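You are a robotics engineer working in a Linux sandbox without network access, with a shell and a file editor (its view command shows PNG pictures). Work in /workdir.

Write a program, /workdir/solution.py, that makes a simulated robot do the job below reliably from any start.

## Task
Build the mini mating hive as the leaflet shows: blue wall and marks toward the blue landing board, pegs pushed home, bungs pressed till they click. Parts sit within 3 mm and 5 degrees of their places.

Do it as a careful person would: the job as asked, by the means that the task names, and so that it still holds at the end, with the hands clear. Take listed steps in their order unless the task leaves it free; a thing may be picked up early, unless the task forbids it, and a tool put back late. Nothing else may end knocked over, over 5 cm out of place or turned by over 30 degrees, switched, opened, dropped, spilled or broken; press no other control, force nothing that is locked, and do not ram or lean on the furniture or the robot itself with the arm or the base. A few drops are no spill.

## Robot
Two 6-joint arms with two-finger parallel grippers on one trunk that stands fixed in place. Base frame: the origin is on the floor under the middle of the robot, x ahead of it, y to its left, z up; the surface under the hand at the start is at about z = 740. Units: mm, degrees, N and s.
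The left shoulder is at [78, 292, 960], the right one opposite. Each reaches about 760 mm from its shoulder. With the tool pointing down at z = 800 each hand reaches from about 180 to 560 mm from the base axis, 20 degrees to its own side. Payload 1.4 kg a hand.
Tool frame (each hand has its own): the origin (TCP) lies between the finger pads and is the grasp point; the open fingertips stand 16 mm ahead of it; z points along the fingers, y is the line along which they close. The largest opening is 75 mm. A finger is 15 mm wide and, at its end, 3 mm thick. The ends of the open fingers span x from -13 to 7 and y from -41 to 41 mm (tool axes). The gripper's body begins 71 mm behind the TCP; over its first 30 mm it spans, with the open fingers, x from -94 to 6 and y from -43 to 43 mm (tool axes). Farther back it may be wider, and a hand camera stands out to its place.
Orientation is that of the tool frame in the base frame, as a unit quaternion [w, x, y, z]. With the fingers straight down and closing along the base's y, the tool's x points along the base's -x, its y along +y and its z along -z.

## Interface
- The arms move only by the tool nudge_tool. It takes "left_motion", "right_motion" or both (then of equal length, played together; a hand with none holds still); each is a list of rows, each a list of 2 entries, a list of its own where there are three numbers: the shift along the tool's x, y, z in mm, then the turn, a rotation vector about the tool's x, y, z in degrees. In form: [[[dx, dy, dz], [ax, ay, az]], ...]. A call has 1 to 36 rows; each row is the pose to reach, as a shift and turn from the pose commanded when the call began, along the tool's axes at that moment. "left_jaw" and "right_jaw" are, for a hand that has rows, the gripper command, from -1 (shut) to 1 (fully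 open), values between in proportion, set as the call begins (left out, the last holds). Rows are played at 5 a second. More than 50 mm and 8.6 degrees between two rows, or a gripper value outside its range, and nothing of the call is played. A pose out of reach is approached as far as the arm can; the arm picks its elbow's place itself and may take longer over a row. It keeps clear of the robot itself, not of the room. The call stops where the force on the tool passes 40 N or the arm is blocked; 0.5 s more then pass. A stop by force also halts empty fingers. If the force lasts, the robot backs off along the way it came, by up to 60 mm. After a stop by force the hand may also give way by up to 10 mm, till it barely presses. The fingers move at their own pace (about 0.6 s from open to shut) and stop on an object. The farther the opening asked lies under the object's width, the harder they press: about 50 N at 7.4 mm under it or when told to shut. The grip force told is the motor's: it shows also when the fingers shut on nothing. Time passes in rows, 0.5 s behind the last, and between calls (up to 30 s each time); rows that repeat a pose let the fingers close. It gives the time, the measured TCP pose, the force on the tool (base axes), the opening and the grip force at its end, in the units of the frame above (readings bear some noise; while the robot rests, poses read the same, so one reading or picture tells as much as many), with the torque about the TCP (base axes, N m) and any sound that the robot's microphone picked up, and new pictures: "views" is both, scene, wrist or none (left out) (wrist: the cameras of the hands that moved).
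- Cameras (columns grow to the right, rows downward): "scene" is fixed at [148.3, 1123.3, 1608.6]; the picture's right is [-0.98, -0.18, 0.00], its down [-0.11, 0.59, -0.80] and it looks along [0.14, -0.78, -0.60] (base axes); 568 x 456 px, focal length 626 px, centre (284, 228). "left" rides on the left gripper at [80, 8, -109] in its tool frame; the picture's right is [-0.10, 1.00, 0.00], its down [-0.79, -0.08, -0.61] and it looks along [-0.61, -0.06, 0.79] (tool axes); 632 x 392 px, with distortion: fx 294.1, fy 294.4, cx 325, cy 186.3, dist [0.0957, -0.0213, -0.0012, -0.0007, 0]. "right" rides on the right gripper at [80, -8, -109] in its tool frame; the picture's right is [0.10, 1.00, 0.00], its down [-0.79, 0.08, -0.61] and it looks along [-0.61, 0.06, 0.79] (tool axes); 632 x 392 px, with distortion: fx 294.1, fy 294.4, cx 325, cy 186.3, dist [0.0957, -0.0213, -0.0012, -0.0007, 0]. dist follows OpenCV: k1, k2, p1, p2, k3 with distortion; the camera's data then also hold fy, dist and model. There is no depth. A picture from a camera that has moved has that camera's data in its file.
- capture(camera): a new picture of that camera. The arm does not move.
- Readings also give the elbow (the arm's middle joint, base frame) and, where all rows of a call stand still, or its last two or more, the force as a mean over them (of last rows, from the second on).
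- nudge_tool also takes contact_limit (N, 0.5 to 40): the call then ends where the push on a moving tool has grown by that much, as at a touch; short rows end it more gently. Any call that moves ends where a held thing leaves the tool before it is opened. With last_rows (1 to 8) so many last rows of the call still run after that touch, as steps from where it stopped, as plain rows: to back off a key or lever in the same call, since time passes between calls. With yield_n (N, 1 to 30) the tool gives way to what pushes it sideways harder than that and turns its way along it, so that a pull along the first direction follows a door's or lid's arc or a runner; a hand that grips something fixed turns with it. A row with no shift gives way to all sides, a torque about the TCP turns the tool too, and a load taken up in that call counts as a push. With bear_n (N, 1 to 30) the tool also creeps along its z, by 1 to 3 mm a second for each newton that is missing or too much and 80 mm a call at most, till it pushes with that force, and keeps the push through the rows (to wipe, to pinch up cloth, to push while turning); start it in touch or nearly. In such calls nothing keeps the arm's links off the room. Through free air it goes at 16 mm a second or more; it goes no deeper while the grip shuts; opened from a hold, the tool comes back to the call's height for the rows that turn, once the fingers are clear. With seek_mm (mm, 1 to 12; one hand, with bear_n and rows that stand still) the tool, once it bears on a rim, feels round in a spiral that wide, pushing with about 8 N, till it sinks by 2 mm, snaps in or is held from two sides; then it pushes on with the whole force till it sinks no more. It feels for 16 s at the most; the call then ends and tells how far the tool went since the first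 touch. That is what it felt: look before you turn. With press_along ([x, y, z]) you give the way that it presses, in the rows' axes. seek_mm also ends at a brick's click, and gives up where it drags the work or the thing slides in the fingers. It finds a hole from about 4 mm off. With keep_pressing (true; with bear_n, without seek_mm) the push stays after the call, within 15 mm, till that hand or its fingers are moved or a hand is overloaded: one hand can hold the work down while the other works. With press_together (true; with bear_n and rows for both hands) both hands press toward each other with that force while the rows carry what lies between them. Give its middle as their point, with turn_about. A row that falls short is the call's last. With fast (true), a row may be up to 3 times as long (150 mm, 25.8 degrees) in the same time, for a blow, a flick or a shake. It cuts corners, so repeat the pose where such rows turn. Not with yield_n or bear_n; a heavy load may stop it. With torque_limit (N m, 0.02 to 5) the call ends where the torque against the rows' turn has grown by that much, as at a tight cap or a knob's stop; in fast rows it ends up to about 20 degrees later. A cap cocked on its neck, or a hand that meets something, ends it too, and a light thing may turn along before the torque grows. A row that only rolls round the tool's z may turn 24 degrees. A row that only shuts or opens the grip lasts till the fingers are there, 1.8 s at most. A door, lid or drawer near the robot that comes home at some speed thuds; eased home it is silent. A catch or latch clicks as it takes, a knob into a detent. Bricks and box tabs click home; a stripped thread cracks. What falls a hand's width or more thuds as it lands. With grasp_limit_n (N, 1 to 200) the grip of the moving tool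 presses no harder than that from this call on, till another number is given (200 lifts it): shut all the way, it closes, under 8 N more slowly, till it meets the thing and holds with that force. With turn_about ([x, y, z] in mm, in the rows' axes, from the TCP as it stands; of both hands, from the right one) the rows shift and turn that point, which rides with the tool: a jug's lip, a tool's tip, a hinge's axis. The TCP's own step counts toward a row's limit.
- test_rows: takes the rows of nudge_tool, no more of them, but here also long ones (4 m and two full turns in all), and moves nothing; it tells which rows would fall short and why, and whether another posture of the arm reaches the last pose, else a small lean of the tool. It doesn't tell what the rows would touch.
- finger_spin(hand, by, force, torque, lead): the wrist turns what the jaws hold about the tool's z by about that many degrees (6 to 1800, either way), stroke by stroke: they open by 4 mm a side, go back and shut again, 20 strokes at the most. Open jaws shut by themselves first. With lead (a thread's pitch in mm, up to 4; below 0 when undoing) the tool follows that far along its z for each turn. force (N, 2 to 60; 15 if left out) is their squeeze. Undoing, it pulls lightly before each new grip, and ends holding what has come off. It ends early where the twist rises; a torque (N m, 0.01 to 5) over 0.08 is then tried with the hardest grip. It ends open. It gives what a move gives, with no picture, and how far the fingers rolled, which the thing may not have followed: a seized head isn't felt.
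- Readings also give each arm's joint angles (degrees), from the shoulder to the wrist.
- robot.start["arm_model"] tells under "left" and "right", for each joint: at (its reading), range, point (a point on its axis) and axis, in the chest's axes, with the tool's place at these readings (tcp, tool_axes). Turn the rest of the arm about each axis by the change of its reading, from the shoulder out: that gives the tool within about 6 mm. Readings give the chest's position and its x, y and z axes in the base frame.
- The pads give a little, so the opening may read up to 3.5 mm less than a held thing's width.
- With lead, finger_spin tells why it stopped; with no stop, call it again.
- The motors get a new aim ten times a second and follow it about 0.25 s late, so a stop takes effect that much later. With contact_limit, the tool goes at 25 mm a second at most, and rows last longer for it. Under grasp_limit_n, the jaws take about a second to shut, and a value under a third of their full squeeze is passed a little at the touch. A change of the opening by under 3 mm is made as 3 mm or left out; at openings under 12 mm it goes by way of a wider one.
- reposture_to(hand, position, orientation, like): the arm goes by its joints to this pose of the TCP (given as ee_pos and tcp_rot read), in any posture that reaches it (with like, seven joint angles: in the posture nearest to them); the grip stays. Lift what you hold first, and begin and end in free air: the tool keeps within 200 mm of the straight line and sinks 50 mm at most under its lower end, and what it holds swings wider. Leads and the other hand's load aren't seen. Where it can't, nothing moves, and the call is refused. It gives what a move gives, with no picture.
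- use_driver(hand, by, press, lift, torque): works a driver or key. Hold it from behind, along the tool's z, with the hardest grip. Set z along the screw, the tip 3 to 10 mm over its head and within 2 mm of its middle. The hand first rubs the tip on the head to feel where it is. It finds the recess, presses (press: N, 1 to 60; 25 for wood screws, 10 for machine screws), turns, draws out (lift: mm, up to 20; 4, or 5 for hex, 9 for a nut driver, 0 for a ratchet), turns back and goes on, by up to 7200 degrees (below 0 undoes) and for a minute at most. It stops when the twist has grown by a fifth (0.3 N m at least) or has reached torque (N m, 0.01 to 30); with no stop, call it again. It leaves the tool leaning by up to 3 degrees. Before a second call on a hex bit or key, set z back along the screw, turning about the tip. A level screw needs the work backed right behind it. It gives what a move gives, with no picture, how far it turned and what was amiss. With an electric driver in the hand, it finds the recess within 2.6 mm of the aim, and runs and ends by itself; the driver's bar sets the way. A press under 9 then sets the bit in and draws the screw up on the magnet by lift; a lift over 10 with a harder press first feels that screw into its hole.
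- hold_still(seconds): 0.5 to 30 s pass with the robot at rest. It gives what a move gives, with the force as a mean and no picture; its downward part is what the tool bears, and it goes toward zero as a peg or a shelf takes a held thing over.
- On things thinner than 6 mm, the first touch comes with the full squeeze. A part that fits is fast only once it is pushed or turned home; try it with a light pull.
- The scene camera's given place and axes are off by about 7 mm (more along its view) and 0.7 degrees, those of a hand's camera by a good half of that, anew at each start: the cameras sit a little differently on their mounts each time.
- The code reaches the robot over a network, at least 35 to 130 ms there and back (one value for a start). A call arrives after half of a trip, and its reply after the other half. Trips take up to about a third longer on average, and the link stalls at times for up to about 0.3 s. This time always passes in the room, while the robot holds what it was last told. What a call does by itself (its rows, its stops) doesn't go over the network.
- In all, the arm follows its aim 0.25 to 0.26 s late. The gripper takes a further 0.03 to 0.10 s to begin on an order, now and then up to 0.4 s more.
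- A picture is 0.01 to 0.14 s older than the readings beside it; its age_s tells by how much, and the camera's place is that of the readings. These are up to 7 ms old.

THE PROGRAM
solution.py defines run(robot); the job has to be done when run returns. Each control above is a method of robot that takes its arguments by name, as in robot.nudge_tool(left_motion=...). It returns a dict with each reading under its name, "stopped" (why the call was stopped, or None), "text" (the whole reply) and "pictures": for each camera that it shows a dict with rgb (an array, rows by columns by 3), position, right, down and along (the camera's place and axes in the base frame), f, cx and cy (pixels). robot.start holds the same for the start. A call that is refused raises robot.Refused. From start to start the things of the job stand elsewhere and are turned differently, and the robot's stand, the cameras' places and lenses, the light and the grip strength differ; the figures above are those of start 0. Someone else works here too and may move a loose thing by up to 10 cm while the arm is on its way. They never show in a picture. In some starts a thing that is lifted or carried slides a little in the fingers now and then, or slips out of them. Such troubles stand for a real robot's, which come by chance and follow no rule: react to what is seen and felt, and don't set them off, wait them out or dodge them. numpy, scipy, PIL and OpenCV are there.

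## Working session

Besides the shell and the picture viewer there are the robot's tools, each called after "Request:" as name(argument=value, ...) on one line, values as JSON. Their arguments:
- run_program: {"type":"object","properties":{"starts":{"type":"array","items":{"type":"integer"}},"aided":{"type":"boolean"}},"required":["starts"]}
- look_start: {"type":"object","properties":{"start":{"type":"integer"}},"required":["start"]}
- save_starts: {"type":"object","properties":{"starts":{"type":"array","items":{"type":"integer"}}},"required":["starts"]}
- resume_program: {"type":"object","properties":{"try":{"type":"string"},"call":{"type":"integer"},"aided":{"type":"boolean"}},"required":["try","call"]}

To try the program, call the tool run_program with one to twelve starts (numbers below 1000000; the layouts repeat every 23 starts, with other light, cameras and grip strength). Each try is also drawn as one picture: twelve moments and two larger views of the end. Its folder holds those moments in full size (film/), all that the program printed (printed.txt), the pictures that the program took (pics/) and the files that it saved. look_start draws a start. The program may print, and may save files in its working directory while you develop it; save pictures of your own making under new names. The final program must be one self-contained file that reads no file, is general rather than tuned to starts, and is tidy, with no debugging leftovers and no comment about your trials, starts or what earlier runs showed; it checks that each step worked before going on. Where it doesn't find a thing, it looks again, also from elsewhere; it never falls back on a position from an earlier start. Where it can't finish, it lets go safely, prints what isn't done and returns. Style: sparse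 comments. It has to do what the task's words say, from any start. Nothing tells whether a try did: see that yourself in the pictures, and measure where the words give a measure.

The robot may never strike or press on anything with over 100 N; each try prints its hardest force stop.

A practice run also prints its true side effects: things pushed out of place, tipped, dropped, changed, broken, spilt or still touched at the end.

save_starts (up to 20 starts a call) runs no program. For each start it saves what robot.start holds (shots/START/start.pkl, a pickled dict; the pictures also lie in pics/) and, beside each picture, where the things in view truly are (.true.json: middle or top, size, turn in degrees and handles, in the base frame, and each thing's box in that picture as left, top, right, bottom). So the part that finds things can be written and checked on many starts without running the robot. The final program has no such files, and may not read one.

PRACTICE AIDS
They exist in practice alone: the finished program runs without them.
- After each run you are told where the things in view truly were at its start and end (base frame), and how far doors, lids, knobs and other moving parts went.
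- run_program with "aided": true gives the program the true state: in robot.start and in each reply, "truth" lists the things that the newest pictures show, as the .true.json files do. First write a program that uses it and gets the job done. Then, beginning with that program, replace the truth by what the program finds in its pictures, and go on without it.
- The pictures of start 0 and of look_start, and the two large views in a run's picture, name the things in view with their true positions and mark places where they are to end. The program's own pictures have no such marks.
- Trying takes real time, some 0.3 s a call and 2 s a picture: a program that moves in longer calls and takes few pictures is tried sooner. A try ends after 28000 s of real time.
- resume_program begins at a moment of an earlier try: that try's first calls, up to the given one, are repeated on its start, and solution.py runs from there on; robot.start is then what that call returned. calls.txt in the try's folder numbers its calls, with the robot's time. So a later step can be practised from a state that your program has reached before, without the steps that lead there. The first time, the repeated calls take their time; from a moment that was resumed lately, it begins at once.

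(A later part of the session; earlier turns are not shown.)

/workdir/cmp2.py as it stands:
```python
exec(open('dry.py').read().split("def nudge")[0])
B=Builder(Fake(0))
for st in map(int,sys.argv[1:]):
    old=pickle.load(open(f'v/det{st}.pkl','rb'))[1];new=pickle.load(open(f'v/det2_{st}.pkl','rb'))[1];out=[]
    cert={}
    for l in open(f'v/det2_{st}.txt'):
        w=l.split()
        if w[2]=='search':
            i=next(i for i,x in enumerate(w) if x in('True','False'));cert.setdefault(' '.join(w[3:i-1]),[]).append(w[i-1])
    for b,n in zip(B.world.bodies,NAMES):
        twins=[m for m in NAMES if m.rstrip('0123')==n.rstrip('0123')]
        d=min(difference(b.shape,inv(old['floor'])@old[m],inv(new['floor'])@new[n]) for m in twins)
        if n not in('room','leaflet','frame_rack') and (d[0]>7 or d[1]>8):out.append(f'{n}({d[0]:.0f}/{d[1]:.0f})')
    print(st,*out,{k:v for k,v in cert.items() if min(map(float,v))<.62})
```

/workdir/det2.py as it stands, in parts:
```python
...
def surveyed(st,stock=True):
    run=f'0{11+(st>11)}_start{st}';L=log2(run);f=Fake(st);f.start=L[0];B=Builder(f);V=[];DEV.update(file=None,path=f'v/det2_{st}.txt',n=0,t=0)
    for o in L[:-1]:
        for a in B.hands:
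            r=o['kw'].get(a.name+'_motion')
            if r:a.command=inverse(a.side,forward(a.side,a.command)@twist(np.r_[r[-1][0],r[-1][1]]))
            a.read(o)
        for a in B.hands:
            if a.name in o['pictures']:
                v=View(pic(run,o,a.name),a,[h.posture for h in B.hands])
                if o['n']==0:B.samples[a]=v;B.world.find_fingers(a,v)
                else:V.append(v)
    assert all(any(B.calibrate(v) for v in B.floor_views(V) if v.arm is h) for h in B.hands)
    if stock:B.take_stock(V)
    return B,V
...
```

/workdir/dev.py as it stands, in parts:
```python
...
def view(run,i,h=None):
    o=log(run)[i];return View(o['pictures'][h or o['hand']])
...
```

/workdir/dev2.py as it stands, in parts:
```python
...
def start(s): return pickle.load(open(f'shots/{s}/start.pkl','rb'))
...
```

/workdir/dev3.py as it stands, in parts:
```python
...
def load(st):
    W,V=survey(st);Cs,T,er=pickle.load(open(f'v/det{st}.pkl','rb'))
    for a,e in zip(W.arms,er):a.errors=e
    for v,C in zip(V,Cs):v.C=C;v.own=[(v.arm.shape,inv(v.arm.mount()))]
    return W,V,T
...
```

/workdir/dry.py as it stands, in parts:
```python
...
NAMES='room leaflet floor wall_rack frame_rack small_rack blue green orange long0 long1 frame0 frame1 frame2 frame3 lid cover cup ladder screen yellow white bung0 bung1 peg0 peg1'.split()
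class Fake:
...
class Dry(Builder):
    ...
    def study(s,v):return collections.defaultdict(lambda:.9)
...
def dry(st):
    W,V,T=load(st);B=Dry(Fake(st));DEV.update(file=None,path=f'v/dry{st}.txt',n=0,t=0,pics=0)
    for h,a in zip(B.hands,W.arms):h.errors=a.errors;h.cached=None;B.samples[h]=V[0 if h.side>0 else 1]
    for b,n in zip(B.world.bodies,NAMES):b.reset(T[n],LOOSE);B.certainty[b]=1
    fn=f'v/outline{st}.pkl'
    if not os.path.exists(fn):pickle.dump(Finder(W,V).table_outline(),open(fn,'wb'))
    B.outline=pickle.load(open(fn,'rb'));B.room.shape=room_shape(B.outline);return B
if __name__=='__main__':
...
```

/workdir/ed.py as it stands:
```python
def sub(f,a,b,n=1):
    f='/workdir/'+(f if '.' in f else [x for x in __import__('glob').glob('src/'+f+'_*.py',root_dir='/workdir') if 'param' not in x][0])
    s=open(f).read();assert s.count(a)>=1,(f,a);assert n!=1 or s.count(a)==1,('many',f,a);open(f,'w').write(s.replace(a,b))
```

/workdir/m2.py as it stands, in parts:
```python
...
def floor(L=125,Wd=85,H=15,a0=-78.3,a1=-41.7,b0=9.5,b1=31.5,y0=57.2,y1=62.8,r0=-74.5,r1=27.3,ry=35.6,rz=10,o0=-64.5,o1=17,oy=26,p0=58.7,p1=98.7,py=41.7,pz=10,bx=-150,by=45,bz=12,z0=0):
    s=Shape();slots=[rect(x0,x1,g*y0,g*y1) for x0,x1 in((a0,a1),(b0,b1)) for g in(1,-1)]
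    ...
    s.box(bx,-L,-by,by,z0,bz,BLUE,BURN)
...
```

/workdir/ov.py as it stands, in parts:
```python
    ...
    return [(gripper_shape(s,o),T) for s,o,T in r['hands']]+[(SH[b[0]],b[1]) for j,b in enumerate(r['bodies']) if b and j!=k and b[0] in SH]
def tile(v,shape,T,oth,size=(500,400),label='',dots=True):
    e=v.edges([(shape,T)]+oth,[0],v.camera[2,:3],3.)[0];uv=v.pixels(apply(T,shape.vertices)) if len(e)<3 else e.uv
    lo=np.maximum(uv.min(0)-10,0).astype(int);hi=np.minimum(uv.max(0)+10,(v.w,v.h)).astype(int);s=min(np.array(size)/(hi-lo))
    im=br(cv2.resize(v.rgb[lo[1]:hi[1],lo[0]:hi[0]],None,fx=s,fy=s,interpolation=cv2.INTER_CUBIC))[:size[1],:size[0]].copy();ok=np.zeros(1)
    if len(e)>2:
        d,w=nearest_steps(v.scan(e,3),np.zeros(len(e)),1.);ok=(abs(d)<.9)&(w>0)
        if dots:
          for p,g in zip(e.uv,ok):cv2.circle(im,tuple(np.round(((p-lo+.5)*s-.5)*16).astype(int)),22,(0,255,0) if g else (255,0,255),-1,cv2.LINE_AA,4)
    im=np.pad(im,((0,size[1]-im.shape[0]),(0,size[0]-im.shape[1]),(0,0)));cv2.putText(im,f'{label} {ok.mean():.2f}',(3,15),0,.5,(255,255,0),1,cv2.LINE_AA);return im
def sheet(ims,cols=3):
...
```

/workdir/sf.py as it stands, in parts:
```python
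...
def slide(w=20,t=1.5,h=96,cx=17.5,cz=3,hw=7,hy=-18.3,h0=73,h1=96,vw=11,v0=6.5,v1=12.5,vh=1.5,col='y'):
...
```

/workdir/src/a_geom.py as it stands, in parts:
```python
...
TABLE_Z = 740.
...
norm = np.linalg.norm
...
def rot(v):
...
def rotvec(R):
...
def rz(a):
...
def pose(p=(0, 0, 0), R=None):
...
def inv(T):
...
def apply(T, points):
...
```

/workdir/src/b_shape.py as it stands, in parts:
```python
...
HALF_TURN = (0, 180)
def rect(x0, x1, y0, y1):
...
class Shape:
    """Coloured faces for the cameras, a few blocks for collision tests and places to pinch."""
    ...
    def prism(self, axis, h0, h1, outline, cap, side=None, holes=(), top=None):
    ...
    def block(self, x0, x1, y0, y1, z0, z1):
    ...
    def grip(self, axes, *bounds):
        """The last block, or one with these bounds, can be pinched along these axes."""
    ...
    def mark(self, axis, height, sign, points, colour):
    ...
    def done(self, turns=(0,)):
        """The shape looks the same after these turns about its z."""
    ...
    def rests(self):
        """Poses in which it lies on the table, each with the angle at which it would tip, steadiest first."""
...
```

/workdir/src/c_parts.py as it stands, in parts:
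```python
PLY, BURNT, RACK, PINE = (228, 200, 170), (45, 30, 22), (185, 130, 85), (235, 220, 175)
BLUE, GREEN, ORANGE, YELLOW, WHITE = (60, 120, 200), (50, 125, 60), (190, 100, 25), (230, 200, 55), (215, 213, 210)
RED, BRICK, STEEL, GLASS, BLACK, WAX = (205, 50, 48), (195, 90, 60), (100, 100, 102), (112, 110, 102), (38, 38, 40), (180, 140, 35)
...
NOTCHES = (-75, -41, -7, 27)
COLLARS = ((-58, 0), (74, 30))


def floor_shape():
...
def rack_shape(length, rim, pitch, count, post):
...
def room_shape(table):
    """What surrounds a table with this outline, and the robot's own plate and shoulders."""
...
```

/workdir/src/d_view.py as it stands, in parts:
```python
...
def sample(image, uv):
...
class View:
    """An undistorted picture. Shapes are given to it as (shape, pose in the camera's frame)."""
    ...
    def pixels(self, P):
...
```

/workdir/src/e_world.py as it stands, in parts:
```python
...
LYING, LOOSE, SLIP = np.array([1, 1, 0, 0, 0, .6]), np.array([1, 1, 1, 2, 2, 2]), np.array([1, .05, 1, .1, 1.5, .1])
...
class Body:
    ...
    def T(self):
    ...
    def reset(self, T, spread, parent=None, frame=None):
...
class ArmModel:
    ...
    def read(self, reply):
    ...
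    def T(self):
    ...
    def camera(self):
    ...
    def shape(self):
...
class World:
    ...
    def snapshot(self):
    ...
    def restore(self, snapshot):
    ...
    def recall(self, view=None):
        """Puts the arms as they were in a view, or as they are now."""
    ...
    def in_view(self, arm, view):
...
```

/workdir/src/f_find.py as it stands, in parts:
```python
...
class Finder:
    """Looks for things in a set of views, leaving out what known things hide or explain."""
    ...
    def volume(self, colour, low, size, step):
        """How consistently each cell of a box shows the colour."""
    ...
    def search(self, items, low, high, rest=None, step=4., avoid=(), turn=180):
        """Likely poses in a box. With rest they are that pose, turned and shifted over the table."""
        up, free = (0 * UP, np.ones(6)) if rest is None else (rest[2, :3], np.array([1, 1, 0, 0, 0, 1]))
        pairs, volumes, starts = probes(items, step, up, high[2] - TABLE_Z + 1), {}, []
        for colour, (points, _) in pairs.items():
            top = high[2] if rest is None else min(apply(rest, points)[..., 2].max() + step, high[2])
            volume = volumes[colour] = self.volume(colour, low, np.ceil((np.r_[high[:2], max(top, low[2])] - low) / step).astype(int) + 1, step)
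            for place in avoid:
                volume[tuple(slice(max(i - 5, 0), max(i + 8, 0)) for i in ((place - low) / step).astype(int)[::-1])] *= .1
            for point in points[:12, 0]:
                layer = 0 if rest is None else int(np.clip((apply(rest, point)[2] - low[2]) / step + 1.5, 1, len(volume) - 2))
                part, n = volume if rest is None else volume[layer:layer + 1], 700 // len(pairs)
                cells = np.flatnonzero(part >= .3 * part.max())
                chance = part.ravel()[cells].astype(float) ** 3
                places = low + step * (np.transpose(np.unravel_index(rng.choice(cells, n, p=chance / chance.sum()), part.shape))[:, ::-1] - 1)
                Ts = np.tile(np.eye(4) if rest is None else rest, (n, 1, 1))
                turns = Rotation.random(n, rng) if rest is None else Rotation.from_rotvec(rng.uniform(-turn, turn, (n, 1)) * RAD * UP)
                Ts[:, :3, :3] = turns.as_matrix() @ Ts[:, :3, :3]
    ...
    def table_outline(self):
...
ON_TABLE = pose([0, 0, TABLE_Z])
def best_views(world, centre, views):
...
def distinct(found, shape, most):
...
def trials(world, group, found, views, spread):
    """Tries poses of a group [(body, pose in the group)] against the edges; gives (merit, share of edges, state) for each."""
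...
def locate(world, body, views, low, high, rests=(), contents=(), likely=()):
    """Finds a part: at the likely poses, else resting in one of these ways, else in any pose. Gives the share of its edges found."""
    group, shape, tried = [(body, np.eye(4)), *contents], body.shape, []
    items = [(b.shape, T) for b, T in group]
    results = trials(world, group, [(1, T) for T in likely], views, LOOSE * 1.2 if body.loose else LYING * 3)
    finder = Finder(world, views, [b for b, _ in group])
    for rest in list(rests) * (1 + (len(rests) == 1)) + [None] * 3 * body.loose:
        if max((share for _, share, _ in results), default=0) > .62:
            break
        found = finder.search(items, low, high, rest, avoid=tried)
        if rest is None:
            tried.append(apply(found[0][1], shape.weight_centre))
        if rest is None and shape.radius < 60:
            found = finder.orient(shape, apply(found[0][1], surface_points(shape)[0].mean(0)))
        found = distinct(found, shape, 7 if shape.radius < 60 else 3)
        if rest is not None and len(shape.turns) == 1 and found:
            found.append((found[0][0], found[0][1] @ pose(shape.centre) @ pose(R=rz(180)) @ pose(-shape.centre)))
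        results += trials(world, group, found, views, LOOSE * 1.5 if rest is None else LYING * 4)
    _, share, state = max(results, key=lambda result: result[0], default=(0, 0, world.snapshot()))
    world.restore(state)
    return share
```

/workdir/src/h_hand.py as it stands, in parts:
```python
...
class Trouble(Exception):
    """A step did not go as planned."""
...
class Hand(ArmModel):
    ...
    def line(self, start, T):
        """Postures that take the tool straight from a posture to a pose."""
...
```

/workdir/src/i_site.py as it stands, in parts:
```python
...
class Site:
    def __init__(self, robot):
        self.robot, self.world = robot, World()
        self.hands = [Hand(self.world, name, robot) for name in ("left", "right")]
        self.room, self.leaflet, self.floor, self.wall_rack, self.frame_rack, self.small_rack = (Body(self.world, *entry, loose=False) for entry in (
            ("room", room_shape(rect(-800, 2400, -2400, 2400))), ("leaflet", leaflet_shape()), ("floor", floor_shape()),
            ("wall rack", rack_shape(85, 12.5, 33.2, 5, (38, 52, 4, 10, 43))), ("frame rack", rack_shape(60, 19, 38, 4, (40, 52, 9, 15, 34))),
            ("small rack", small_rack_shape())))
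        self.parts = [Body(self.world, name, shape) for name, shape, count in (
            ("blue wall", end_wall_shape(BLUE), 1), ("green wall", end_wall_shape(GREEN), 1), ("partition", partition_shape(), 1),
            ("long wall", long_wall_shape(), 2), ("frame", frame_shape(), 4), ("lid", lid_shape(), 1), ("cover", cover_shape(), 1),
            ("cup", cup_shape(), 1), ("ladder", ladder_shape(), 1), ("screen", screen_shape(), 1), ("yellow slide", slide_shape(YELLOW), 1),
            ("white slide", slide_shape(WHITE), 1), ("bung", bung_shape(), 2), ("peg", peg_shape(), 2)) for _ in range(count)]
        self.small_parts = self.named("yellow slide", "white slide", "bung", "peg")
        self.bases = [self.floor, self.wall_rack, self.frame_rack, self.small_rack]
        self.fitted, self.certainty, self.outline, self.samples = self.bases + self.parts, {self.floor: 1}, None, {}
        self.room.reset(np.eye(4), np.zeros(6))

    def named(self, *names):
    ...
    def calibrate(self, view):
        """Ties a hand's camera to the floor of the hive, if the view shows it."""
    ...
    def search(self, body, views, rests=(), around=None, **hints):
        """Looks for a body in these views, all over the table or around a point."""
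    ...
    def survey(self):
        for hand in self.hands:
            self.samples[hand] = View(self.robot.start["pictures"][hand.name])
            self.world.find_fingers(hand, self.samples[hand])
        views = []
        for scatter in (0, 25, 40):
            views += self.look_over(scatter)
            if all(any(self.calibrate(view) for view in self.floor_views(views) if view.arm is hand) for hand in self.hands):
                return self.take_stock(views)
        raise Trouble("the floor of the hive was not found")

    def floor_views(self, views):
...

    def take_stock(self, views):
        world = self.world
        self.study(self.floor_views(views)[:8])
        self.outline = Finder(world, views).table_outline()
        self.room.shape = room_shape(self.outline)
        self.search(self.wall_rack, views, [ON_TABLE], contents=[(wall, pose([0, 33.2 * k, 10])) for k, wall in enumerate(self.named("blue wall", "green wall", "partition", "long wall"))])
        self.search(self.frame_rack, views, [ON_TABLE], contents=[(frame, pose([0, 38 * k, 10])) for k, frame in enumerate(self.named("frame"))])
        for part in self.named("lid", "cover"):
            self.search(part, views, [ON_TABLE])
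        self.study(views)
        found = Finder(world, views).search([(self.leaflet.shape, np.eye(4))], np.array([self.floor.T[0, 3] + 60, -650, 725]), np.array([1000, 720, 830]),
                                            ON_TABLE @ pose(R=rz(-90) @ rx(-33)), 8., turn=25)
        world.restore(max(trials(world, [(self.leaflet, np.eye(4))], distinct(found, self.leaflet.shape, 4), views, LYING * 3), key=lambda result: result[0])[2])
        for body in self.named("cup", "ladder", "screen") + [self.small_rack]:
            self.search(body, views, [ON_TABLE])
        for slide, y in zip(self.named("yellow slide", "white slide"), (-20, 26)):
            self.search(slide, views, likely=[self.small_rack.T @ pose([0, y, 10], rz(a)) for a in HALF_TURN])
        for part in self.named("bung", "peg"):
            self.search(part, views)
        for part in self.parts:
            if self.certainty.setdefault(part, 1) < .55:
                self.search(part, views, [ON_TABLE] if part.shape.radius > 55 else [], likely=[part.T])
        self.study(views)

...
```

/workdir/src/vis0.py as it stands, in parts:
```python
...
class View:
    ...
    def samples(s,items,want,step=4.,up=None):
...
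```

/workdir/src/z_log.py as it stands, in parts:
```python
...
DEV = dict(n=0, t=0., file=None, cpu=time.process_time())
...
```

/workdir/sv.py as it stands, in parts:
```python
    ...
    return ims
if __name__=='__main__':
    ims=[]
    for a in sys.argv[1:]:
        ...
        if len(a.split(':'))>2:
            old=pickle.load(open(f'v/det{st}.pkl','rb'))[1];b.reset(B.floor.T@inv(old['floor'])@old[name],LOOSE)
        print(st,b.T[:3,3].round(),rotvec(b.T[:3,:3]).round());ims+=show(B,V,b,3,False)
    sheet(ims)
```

View /workdir/v/a.png

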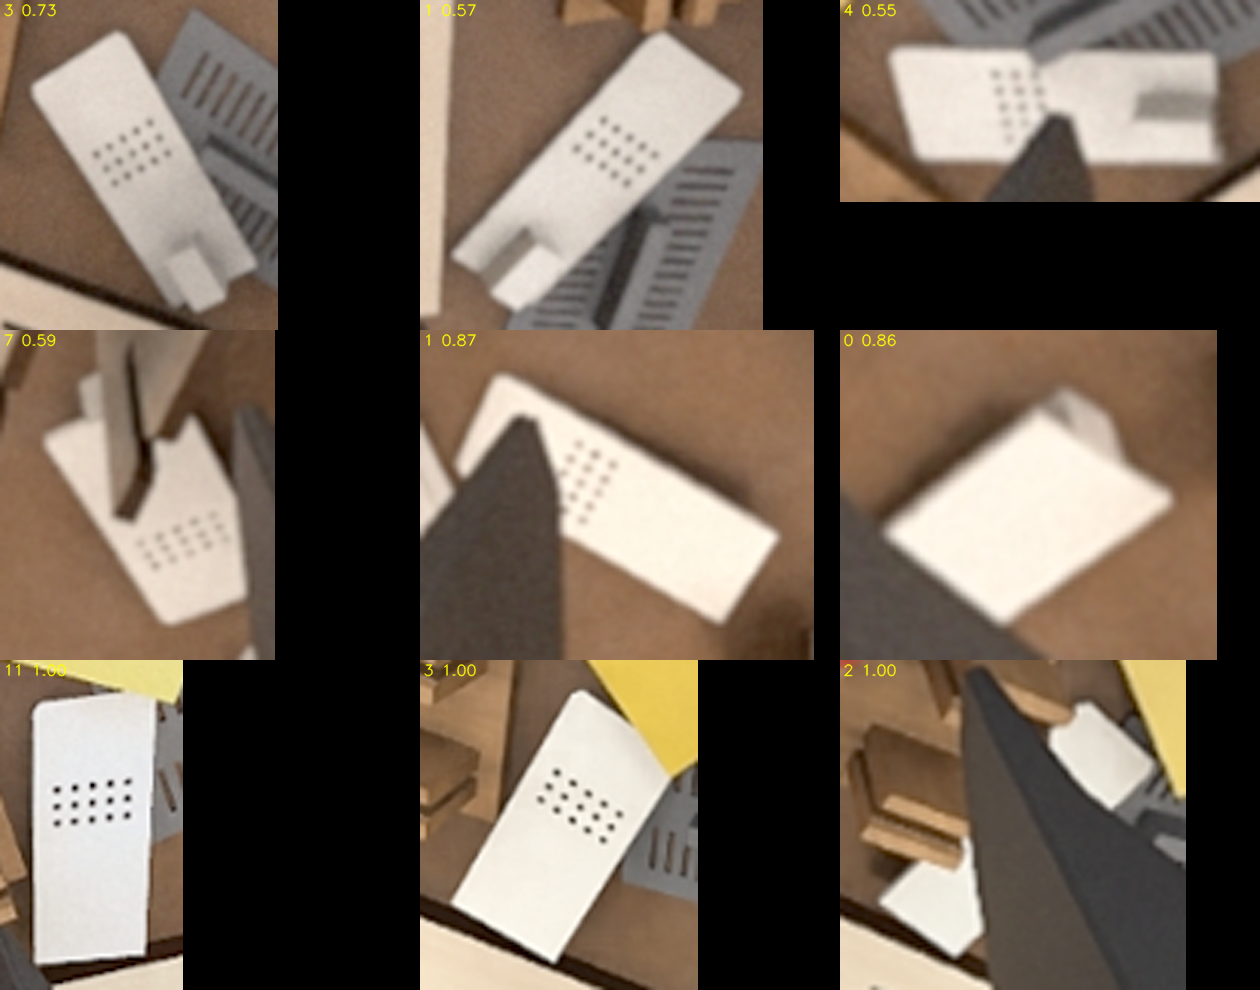

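```bash
cd /workdir && cat > dbg1.py <<'E'
exec(open('sv.py').read().split("if __name__=='__main__':\n    ims")[0])
st,name=int(sys.argv[1]),sys.argv[2]
B,V=surveyed(st);b=B.world.bodies[NAMES.index(name)];old=pickle.load(open(f'v/det{st}.pkl','rb'))[1]
true=B.floor.T@inv(old['floor'])@old[name]
if st==17:true=pose([651,-92,744])@pose(-b.shape.centre)
print('true',apply(true,b.shape.centre).round())
low=np.r_[np.maximum(B.outline.min(0) - 30, (100, -650)), TABLE_Z + 1];high=np.r_[np.minimum(B.outline.max(0), (860, 720)), TABLE_Z+105]
F=Finder(B.world,V,[b]+[p for p in B.parts if p.parent is b]);col=b.shape.faces[0][2]
size=np.ceil((high-low)/4).astype(int)+1
ims=[]
for c in ([col] if name!='wall_rack' else [RACK,PLY,BLUE]):
    vol=F.volume(c,low,size,4.);im=(vol.max(0).T[::-1,::-1]*255).astype(np.uint8);im=cv2.cvtColor(cv2.resize(im,None,fx=2,fy=2),8)
    p=apply(true,b.shape.centre);cv2.circle(im,(int(im.shape[1]-(p[1]-low[1])/2),int(im.shape[0]-(p[0]-low[0])/2)),30,(255,0,0));ims.append(im)
cv2.imwrite(f'v/vol{st}.png',np.vstack(ims)[:,:,::-1])
tried=[]
if name=='white':
  for rest in [r for r,_ in b.shape.rests[:3]]+[None]*3:
    f=F.search([(b.shape,np.eye(4))],low,high,rest,avoid=tried);print(rest is None,[(round(s,2),apply(T,b.shape.centre).round().tolist()) for s,T in distinct(f,b.shape,3)])
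    if rest is None:tried.append(apply(f[0][1],b.shape.weight_centre))
  print([(r[2,:3].round(2),round(t)) for r,t in b.shape.rests])
E
(python dbg1.py 16 white; python dbg1.py 19 wall_rack) > v/o1.txt 2>&1 & python dbg1.py 17 white; wait; cat v/o1.txt; rm -f v/a.png; python - <<'E'
import cv2,numpy as np
a=[cv2.imread(f'/workdir/v/vol{s}.png') for s in (16,17,19)]
w=max(x.shape[1] for x in a);a=[np.pad(x,((0,4),(0,w-x.shape[1]),(0,0)),constant_values=90) for x in a]
l=np.vstack(a[:2]);r=a[2];h=max(len(l),len(r));cv2.imwrite('/workdir/v/a.png',np.hstack([np.pad(x,((0,h-len(x)),(0,4),(0,0))) for x in (l,r)]))
E
```

```text
true [651. -92. 744.]
False [(np.float32(0.35), [656.0, -86.0, 750.0]), (np.float32(0.34), [657.0, -87.0, 750.0]), (np.float32(0.34), [661.0, -82.0, 750.0])]
False [(np.float32(0.49), [651.0, -91.0, 744.0])]
False [(np.float32(0.39), [815.0, 331.0, 752.0]), (np.float32(0.37), [806.0, 331.0, 752.0]), (np.float32(0.33), [636.0, -95.0, 752.0])]
True [(np.float32(0.32), [650.0, -91.0, 759.0]), (np.float32(0.28), [228.0, 3.0, 794.0]), (np.float32(0.27), [819.0, 334.0, 772.0])]
True [(np.float32(0.35), [814.0, 327.0, 744.0]), (np.float32(0.34), [817.0, 345.0, 777.0]), (np.float32(0.34), [795.0, 342.0, 784.0])]
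True [(np.float32(0.31), [228.0, -396.0, 799.0]), (np.float32(0.29), [775.0, 350.0, 792.0]), (np.float32(0.28), [824.0, 329.0, 764.0])]
[(array([-0., -1.,  0.]), 77), (array([0.  , 0.97, 0.23]), 38), (array([0.79, 0.61, 0.  ]), 14), (array([-0.79,  0.61,  0.  ]), 14), (array([ 0.  ,  0.02, -1.  ]), 8)]
true [308. 199. 753.]
False [(np.float32(0.44), [757.0, -33.0, 750.0]), (np.float32(0.44), [754.0, -37.0, 750.0]), (np.float32(0.44), [309.0, 201.0, 750.0])]
False [(np.float32(0.42), [306.0, 198.0, 744.0]), (np.float32(0.42), [742.0, -60.0, 744.0]), (np.float32(0.41), [744.0, -45.0, 744.0])]
False [(np.float32(0.42), [308.0, 197.0, 752.0]), (np.float32(0.42), [737.0, -75.0, 752.0]), (np.float32(0.42), [735.0, -72.0, 752.0])]
True [(np.float32(0.39), [736.0, -42.0, 751.0]), (np.float32(0.37), [740.0, -62.0, 761.0]), (np.float32(0.36), [556.0, -480.0, 807.0])]
True [(np.float32(0.42), [658.0, -484.0, 821.0]), (np.float32(0.4), [663.0, -487.0, 769.0]), (np.float32(0.4), [579.0, -479.0, 801.0])]
True [(np.float32(0.39), [188.0, -322.0, 796.0]), (np.float32(0.36), [382.0, -477.0, 792.0]), (np.float32(0.35), [749.0, -67.0, 768.0])]
[(array([-0., -1.,  0.]), 77), (array([0.  , 0.97, 0.23]), 38), (array([0.79, 0.61, 0.  ]), 14), (array([-0.79,  0.61,  0.  ]), 14), (array([ 0.  ,  0.02, -1.  ]), 8)]
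true [457. 523. 762.]
```

View /workdir/v/a.png

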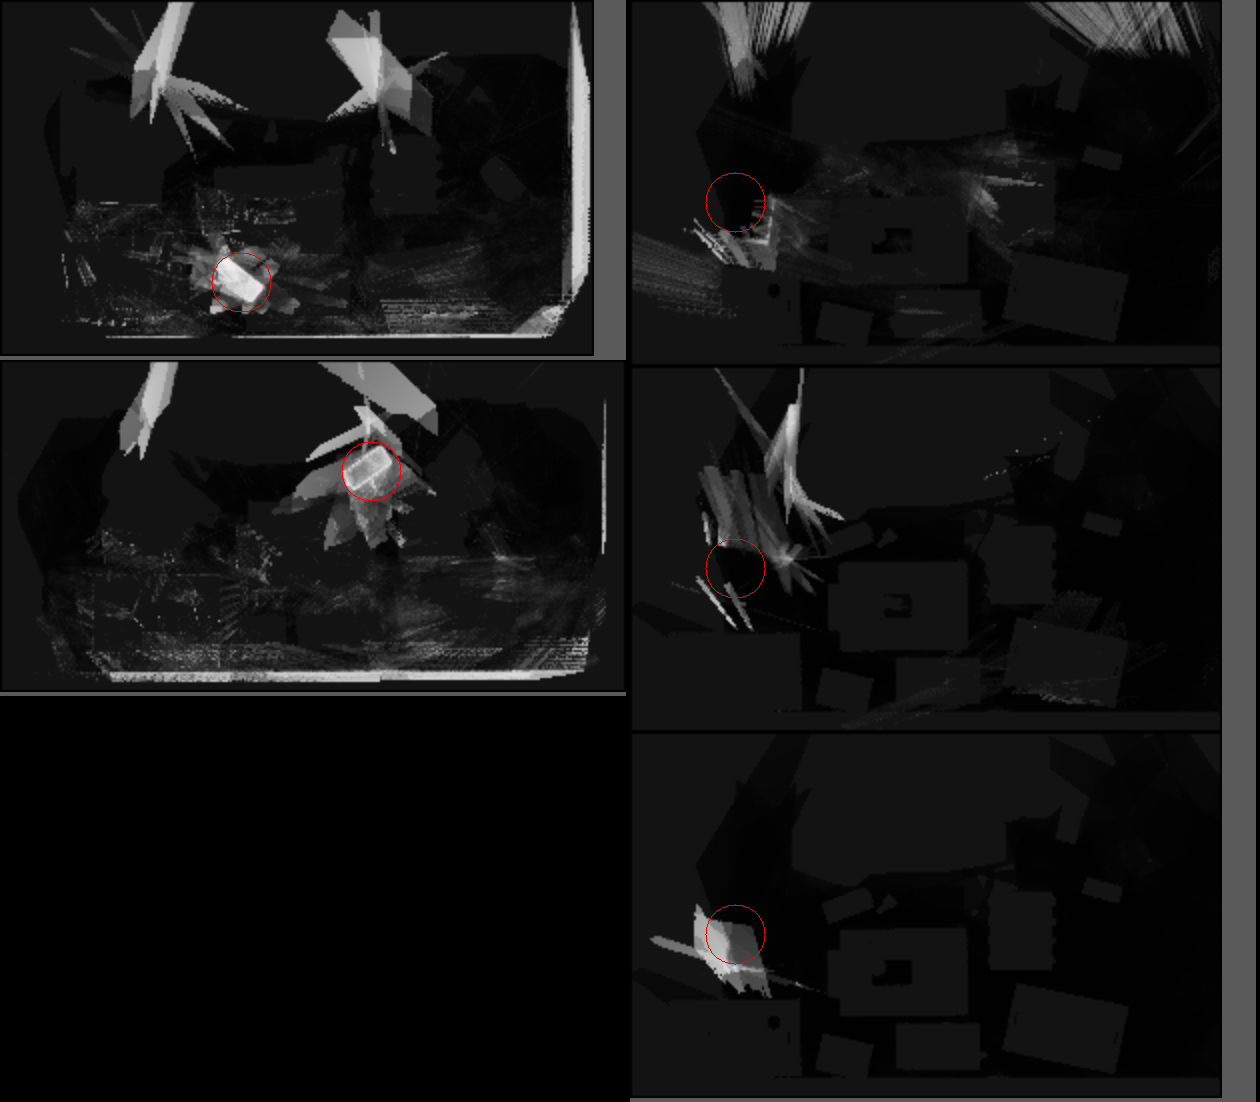

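```bash
cd /workdir && python - <<'E'
from ed import sub
sub('f','''            for place in avoid:
                volume[tuple(slice(max(i - 5, 0), max(i + 8, 0)) for i in ((place - low) / step).astype(int)[::-1])] *= .1
''','''            for place, radius in avoid:
                x, y = ((place - low) / step + 1).astype(int)[:2].tolist()
                volume *= cv2.circle(np.ones(volume.shape[1:], np.float32), (x, y), int(radius / step), .1, -1)
''')
sub('f','''    for rest in list(rests) * (1 + (len(rests) == 1)) + [None] * 3 * body.loose:
        if max((share for _, share, _ in results), default=0) > .62:
            break
        found = finder.search(items, low, high, rest, avoid=tried)
        if rest is None:
            tried.append(apply(found[0][1], shape.weight_centre))
        if rest is None and shape.radius < 60:
''','''    for rest in list(rests) * (1 if len(rests) > 1 else 2 if body.loose else 4) + [None] * 4 * body.loose:
        if max((share for _, share, _ in results), default=0) > .62:
            break
        found = finder.search(items, low, high, rest, avoid=tried)
        place = apply(found[0][1], shape.weight_centre)
        if rest is None and shape.radius < 60:
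''')
sub('f','''        results += trials(world, group, found, views, LOOSE * 1.5 if rest is None else LYING * 4)
''','''        outcome = trials(world, group, found, views, LOOSE * 1.5 if rest is None or len(rests) > 1 else LYING * 4)
        if rest is None or max((share for _, share, _ in outcome), default=0) < .25:
            tried.append((place, shape.radius))
        results += outcome
''')
sub('i','''            self.search(slide, views, likely=[self.small_rack.T @ pose([0, y, 10], rz(a)) for a in HALF_TURN])
''','''            self.search(slide, views, [rest for rest, _ in slide.shape.rests[:2]], likely=[self.small_rack.T @ pose([0, y, 10], rz(a)) for a in HALF_TURN])
''')
E
cat > dbg2.py <<'E'
exec(open('sv.py').read().split("if __name__=='__main__':\n    ims")[0])
# rectified views of a face: dbg2.py layout name axis height
B,V=surveyed(int(sys.argv[1]));ims=[]
for name,axis,h,box in (('white','y',1.5,(-25,25,-5,101)),('ladder','y',2,(-40,40,-5,104))):
  b=B.world.bodies[NAMES.index(name)];c=[]
  for v in V:
    B.world.recall(v);T=inv(v.arm.camera())@b.T;e=inv(T)[:3,3]-b.shape.centre;uv=v.pixels(apply(T,b.shape.centre))
    if 40<uv[0]<590 and 30<uv[1]<290:c.append((abs(e[1])/norm(e)**2,v,T,np.sign(e[1])))
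  for _,v,T,s in sorted(c,key=lambda x:-x[0])[:2]:
    x,z=np.meshgrid(np.arange(box[0],box[1],.2),np.arange(box[3],box[2],-.2));P=np.stack([x,x*0+h*s,z],-1)
    im=br(sample(v.rgb,v.pixels(apply(T,P)))).copy()
    for zz in range(0,101,10):cv2.line(im,(0,(box[3]-zz)*5),(12,(box[3]-zz)*5),(0,255,0));cv2.putText(im,str(zz),(12,(box[3]-zz)*5+4),0,.35,(0,255,0))
    for xx in range(-30,31,10):cv2.line(im,((xx-box[0])*5,0),((xx-box[0])*5,14),(0,255,0))
    ims.append(np.pad(im,((0,550-len(im)),(0,3),(0,0))))
cv2.imwrite('v/a.png',np.hstack(ims)[:,:,::-1])
E
rm -f v/a.png; python det2.py 16 19 17 > /dev/null & python dbg2.py 12; wait; python cmp2.py 16 17 19; grep white v/det2_17.txt
```

```text
16 white(0/180) {'screen': ['0.61']}
17 white(440/144) {'ladder': ['0.55']}
19 {'ladder': ['0.6']}
   0     0   search white slide 0.83 False [ 679. -129.  741.] [  31.  -93. -118.]
```

View /workdir/v/a.png

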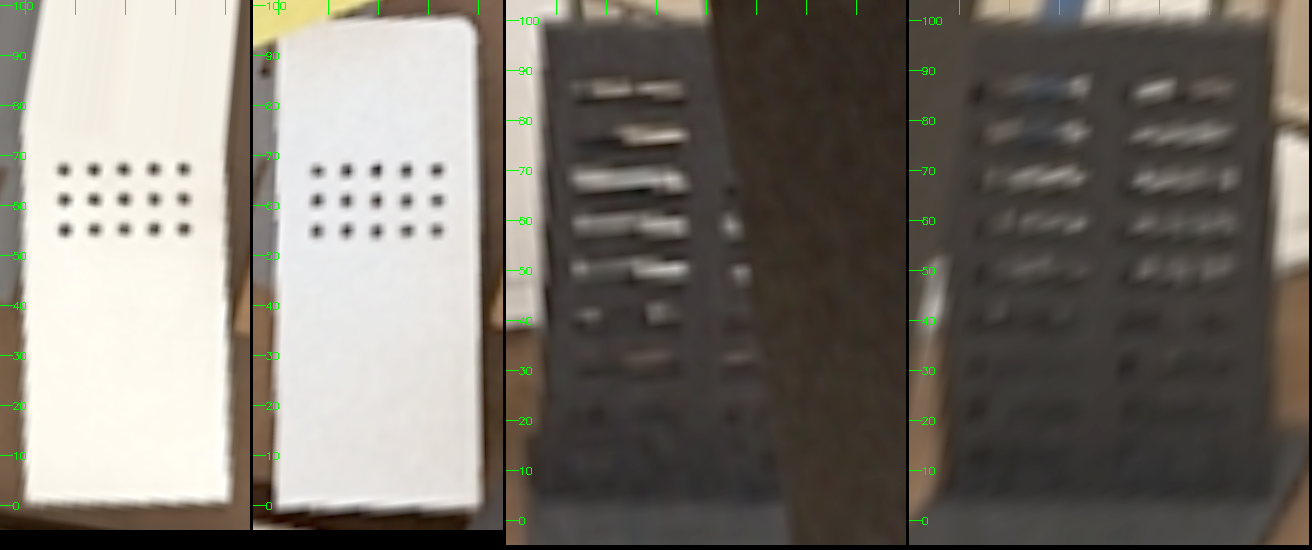

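```bash
cd /workdir && python - <<'E'
from ed import sub
sub('c','''    return shape.box(-6.9, 6.9, -18.4, -1.5, 72.5, 95.7, colour).grip("x").done()
''','''    for x, z, face in itertools.product(range(-12, 13, 6), (30, 36, 42), (1, -1) if colour == WHITE else ()):
        shape.mark("y", 1.5 * face, face, rect(x - 1.2, x + 1.2, z - 1.2, z + 1.2), BURNT)
    return shape.box(-6.9, 6.9, -18.4, -1.5, 72.5, 95.7, colour).grip("x").done()
''')
sub('c','''    gaps = [rect(s * 5, s * 25, z - 1.4, z + 1.4) for s in (1, -1) for z in range(14, 87, 9)]
    shape = Shape().box(-36.1, 36.1, -15.1, 15.1, 0, 3.4, BLACK).grip("y").prism("y", -2, 2, rect(-33.9, 33.9, 3.4, 99), BLACK, holes=gaps)
    return shape.block(-34, 34, -2, 2, 3.4, 99).grip("y").done(HALF_TURN)
''','''    return Shape().box(-36.1, 36.1, -15.1, 15.1, 0, 3.4, BLACK).grip("y").box(-33.9, 33.9, -2, 2, 3.4, 99, BLACK).grip("y").done(HALF_TURN)
''')
sub('f','''        found = distinct(found, shape, 7 if shape.radius < 60 else 3)
        if rest is not None and len(shape.turns) == 1 and found:
            found.append((found[0][0], found[0][1] @ pose(shape.centre) @ pose(R=rz(180)) @ pose(-shape.centre)))
        outcome = trials(world, group, found, views, LOOSE * 1.5 if rest is None or len(rests) > 1 else LYING * 4)
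''','''        found = distinct(found, shape, 7 if shape.radius < 60 else 3)
        if len(shape.turns) == 1 and found:
            found += [(found[0][0], T) for T in flipped(shape, found[0][1])]
        outcome = trials(world, group, found, views, LOOSE * 1.5 if rest is None or len(rests) > 1 else LYING * 4)
''')
sub('f','''    _, share, state = max(results, key=lambda result: result[0], default=(0, 0, world.snapshot()))
    world.restore(state)
    return share
''','''    merit, share, state = max(results, key=lambda result: result[0], default=(0, 0, world.snapshot()))
    if results and len(shape.turns) == 1 and body.loose:
        before = world.snapshot()
        world.restore(state)
        flips = [(2 * (merit - share), T) for T in flipped(shape, body.T)]
        world.restore(before)
        _, share, state = max([(merit, share, state)] + trials(world, group, flips, views, LOOSE), key=lambda result: result[0])
    world.restore(state)
    return share
''')
sub('f','''def trials(world''','''def flipped(shape, T):
    """The poses above the table in which the main block of a shape stays where it is at this one."""
    middle = pose(shape.blocks[0, :3])
    Ts = [T @ middle @ pose(R=rot(180 * axis)) @ inv(middle) for axis in np.eye(3)]
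    return [T for T in Ts if apply(T, shape.vertices)[:, 2].min() > TABLE_Z - 5]


def trials(world''')
E
python det2.py 16 12 0 7 > /dev/null & python det2.py 14 17 18 6 >/dev/null; wait; python cmp2.py 16 12 0 7 14 17 18 6; grep -h "search white\|search ladder" v/det2_{16,12,0,7,14,17,18,6}.txt
```

```text
16 white(0/180) {'screen': ['0.5', '0.6']}
12 {}
0 {}
7 {'ladder': ['0.53', '0.54']}
14 {}
17 white(438/144) {}
18 {}
6 yellow(1/179) {}
   0     0   search ladder 0.67 False [ 727. -215.  740.] [ 0.  0. 63.]
   0     0   search white slide 0.91 False [278. 162. 744.] [-86.  31. -30.]
   0     0   search ladder 0.82 False [675.   5. 740.] [  0.   0. -75.]
   0     0   search white slide 0.99 False [320. 131. 744.] [67. 50. 61.]
   0     0   search ladder 0.69 False [ 490. -425.  740.] [  -0.   -0. -110.]
   0     0   search white slide 0.87 False [537. 200. 741.] [77.  2.  5.]
   0     0   search ladder 0.53 False [ 714. -410.  740.] [  0.   0. -10.]
   0     0   search white slide 0.81 False [331.  28. 750.] [  1.  -1. -90.]
   0     0   search ladder 0.54 False [ 714. -410.  740.] [ -0.  -0. -10.]
   0     0   search ladder 0.76 False [ 627. -141.  740.] [ 0.  0. 90.]
   0     0   search white slide 0.79 False [592. 223. 741.] [  38.  -86. -109.]
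   0     0   search ladder 0.74 False [ 508. -347.  740.] [  -0.   -0. -150.]
   0     0   search white slide 0.65 False [ 679. -124.  742.] [  31.  -93. -118.]
   0     0   search ladder 0.76 False [ 462. -390.  740.] [ 0.  0. 77.]
   0     0   search white slide 0.85 False [249.  11. 750.] [  1.  -1. -88.]
   0     0   search ladder 0.66 False [ 536. -386.  740.] [  -0.   -0. -123.]
   0     0   search white slide 0.82 False [307.  67. 750.] [  1.  -1. -90.]
```

```bash
cd /workdir && sed -i 's/ims+=show(B,V,b,3,False)/ims+=show(B,V,b,3,True)/' sv.py && rm -f v/a.png; python sv.py 16:white 6:yellow 17:white
```

```text
16 [278. 163. 745.] [-86.  30. -30.]
6 [ 286. -112.  742.] [  14.  -94. -136.]
17 [ 679. -131.  741.] [  30.  -93. -118.]
```

View /workdir/v/a.png

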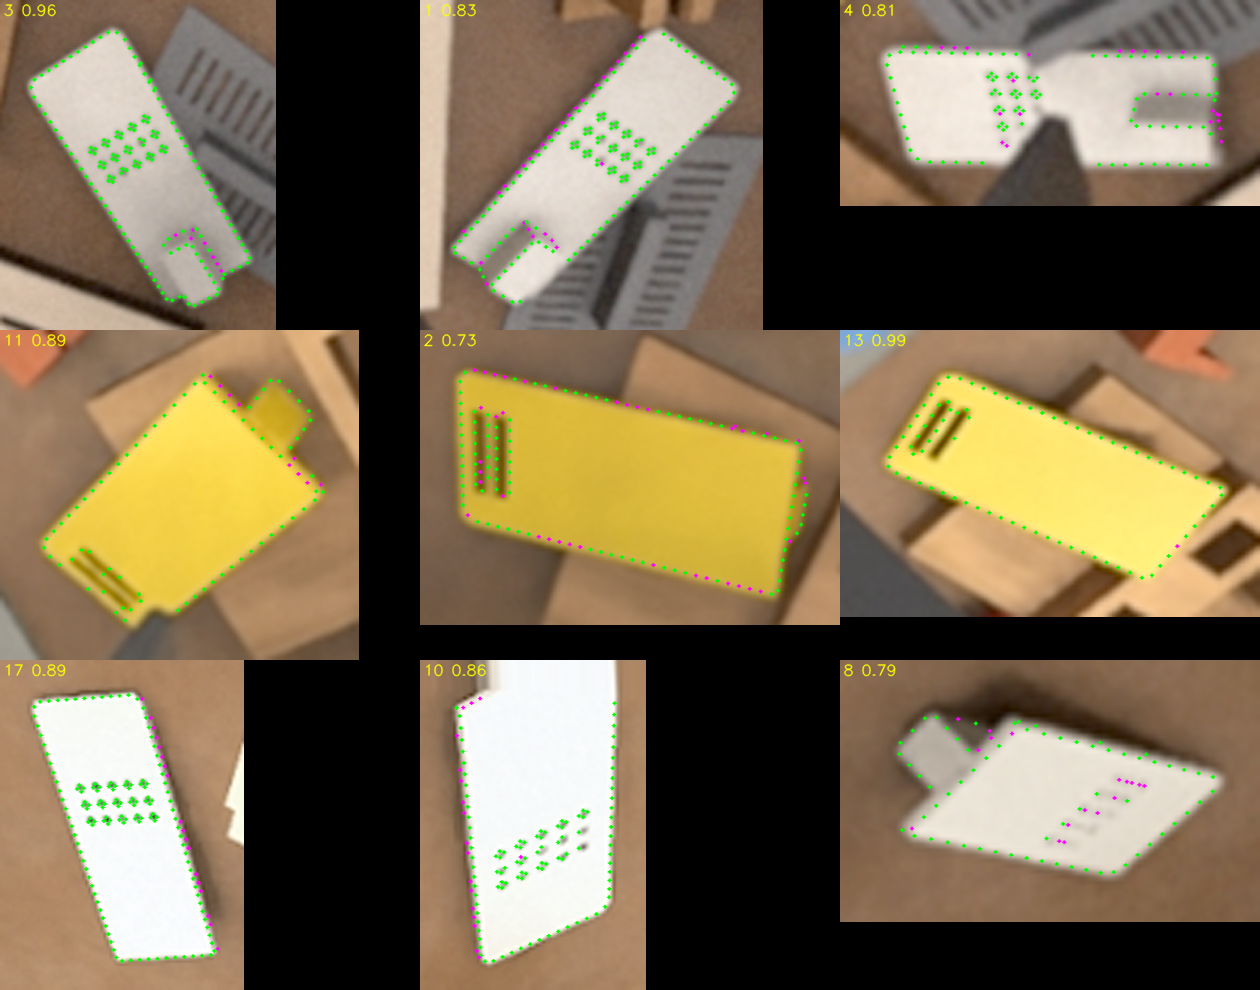

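```bash
cd /workdir && python - <<'E'
from ed import sub
sub('i','''            if all(any(self.calibrate(view) for view in self.floor_views(views) if view.arm is hand) for hand in self.hands):
                return self.take_stock(views)
        raise Trouble("the floor of the hive was not found")
''','''            if all(any(self.calibrate(view) for view in self.floor_views(views) if view.arm is hand) for hand in self.hands) and self.find_racks(views):
                return self.take_stock(views)
        raise Trouble("the floor of the hive and the racks were not all found")
''')
sub('i','''    def take_stock(self, views):
        world = self.world
        self.study(self.floor_views(views)[:8])
        self.outline = Finder(world, views).table_outline()
        self.room.shape = room_shape(self.outline)
        self.search(self.wall_rack, views, [ON_TABLE], contents=[(wall, pose([0, 33.2 * k, 10])) for k, wall in enumerate(self.named("blue wall", "green wall", "partition", "long wall"))])
        self.search(self.frame_rack, views, [ON_TABLE], contents=[(frame, pose([0, 38 * k, 10])) for k, frame in enumerate(self.named("frame"))])
        for part''','''    def find_racks(self, views):
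        self.study(self.floor_views(views)[:8])
        self.outline = Finder(self.world, views).table_outline()
        self.room.shape = room_shape(self.outline)
        return all(self.search(rack, views, [ON_TABLE], contents=[(part, pose([0, pitch * k, 10])) for k, part in enumerate(self.named(*names))])
                   for rack, pitch, names in ((self.wall_rack, WALL_PITCH, ("blue wall", "green wall", "partition", "long wall")), (self.frame_rack, FRAME_PITCH, ("frame",))))

    def take_stock(self, views):
        world = self.world
        for part''')
sub('i','rack_shape(85, 12.5, 33.2, 5,','rack_shape(85, 12.5, WALL_PITCH, 5,')
sub('i','rack_shape(60, 19, 38, 4,','rack_shape(60, 19, FRAME_PITCH, 4,')
sub('c','''COLLARS = ((-58, 0), (74, 30))
''','''COLLARS = ((-58, 0), (74, 30))
WALL_PITCH, FRAME_PITCH = 33.2, 38
''')
sub('det2.py','if stock:B.take_stock(V)','if stock:assert B.find_racks(V);B.take_stock(V)')
sub('dry.py','''    W,V,T=load(st);B=Dry(Fake(st));DEV.update(file=None,path=f'v/dry{st}.txt',n=0,t=0,pics=0)
    for h,a in zip(B.hands,W.arms):h.errors=a.errors;h.cached=None;B.samples[h]=V[0 if h.side>0 else 1]
''','''    _,T,E,outline=pickle.load(open(f'v/det2_{st}.pkl','rb'));B=Dry(Fake(st));DEV.update(file=None,path=f'v/dry{st}.txt',n=0,t=0,pics=0)
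    for h,e in zip(B.hands,E):h.errors=e;h.cached=None;B.samples[h]=View(B.robot.start['pictures'][h.name])
''')
sub('dry.py','''    fn=f'v/outline{st}.pkl'
    if not os.path.exists(fn):pickle.dump(Finder(W,V).table_outline(),open(fn,'wb'))
    B.outline=pickle.load(open(fn,'rb'));''','''    B.outline=outline;''')
E
(python det2.py 0 1 2 3 4 5 6 7 8 9 10 11 > v/det2a.txt 2>&1 &) ; python det2.py 12 13 14 15 16 17 18 19 20 21 22 > v/det2b.txt 2>&1; sleep 35; python cmp2.py $(seq 0 22)
```

```text
0 {}
1 {}
2 {}
3 {}
4 {}
5 {}
6 {}
7 {'ladder': ['0.53', '0.54']}
8 bung0(1/9) {}
9 {'yellow slide': ['0.12', '0.81']}
10 {'small rack': ['0.58'], 'yellow slide': ['0.33', '0.6']}
11 {'white slide': ['0.43']}
12 {}
13 {'ladder': ['0.58']}
14 peg0(13/180) {}
15 white(16/175) {'white slide': ['0.21', '0.46']}
16 white(0/180) {'ladder': ['0.6']}
17 white(440/145) {}
18 {'bung': ['0.89', '0.58']}
19 {}
20 {}
21 screen(12/0) {}
22 {'small rack': ['0.6'], 'yellow slide': ['0.47', '0.51']}
```

```bash
cd /workdir && cat > sv.py <<'E'
# sv.py layout:name[:o] : best survey views of a body as found by det2 (overlay) -> v/a.png
exec(open('det2.py').read().split("if __name__")[0])
exec(open('ov.py').read().split("def tile")[1].join(["def tile",""]).split("if __name__")[0])
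def show(B,V,b,n=6,dots=True,T=None):
    ims=[]
    for v in best_views(B.world,apply(b.T,b.shape.centre),V)[:n]:
        B.world.recall(v);eye=inv(v.arm.camera());v.camera=v.arm.camera()
        ims.append(tile(v,b.shape,eye@b.T,[(t.shape,eye@t.T) for t in B.world.in_view(v.arm,v) if t is not b],size=(300,230),dots=dots,label=str(V.index(v))))
    return ims
def loaded(st):
    txt=open(f'v/det2_{st}.txt').read();B,V=surveyed(st,False);open(f'v/det2_{st}.txt','w').write(txt);_,T,E,B.outline=pickle.load(open(f'v/det2_{st}.pkl','rb'));B.room.shape=room_shape(B.outline)
    for h,e in zip(B.hands,E):h.errors=e;h.cached=None
    for b,n in zip(B.world.bodies,NAMES):b.reset(T[n],LOOSE*(n!='room'))
    return B,V
if __name__=='__main__':
    ims=[]
    for a in sys.argv[1:]:
        st,name=a.split(':')[:2];B,V=loaded(int(st));b=B.world.bodies[NAMES.index(name)]
        if len(a.split(':'))>2:
            old=pickle.load(open(f'v/det{st}.pkl','rb'))[1];b.reset(B.floor.T@inv(old['floor'])@old[name],LOOSE)
        print(st,b.T[:3,3].round(),rotvec(b.T[:3,:3]).round());ims+=show(B,V,b,4,True)
    sheet(ims,4)
E
rm -f v/a.png; python cmp2.py 11; grep -h "search" v/det2_{14,21}.txt | grep "peg\|screen"; python sv.py 14:peg0 21:screen 15:white 22:yellow 10:yellow 11:white
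```

```text
11 {'white slide': ['0.43']}
   0     0   search screen 0.91 False [231. 208. 740.] [ 0.  0. 91.]
   0     0   search peg 0.69 False [188.  -2. 756.] [-120.  126.    1.]
   0     0   search peg 0.75 False [238.  -4. 750.] [  1.   0. -94.]
   0     0   search screen 0.69 False [287. 275. 740.] [  0.   0. 101.]
   0     0   search peg 0.92 False [244.   4. 740.] [ -2.   1. 173.]
   0     0   search peg 0.82 False [308.  10. 740.] [  0.   1. 174.]
14 [188.  -2. 756.] [-120.  126.    2.]
21 [288. 276. 740.] [  0.   0. 101.]
15 [327. 157. 759.] [-100.   -9.   67.]
22 [189.  72. 747.] [39.  7. 11.]
10 [202.  60. 746.] [39.  4.  9.]
11 [ 342. -122.  758.] [-45. -99. -98.]
```

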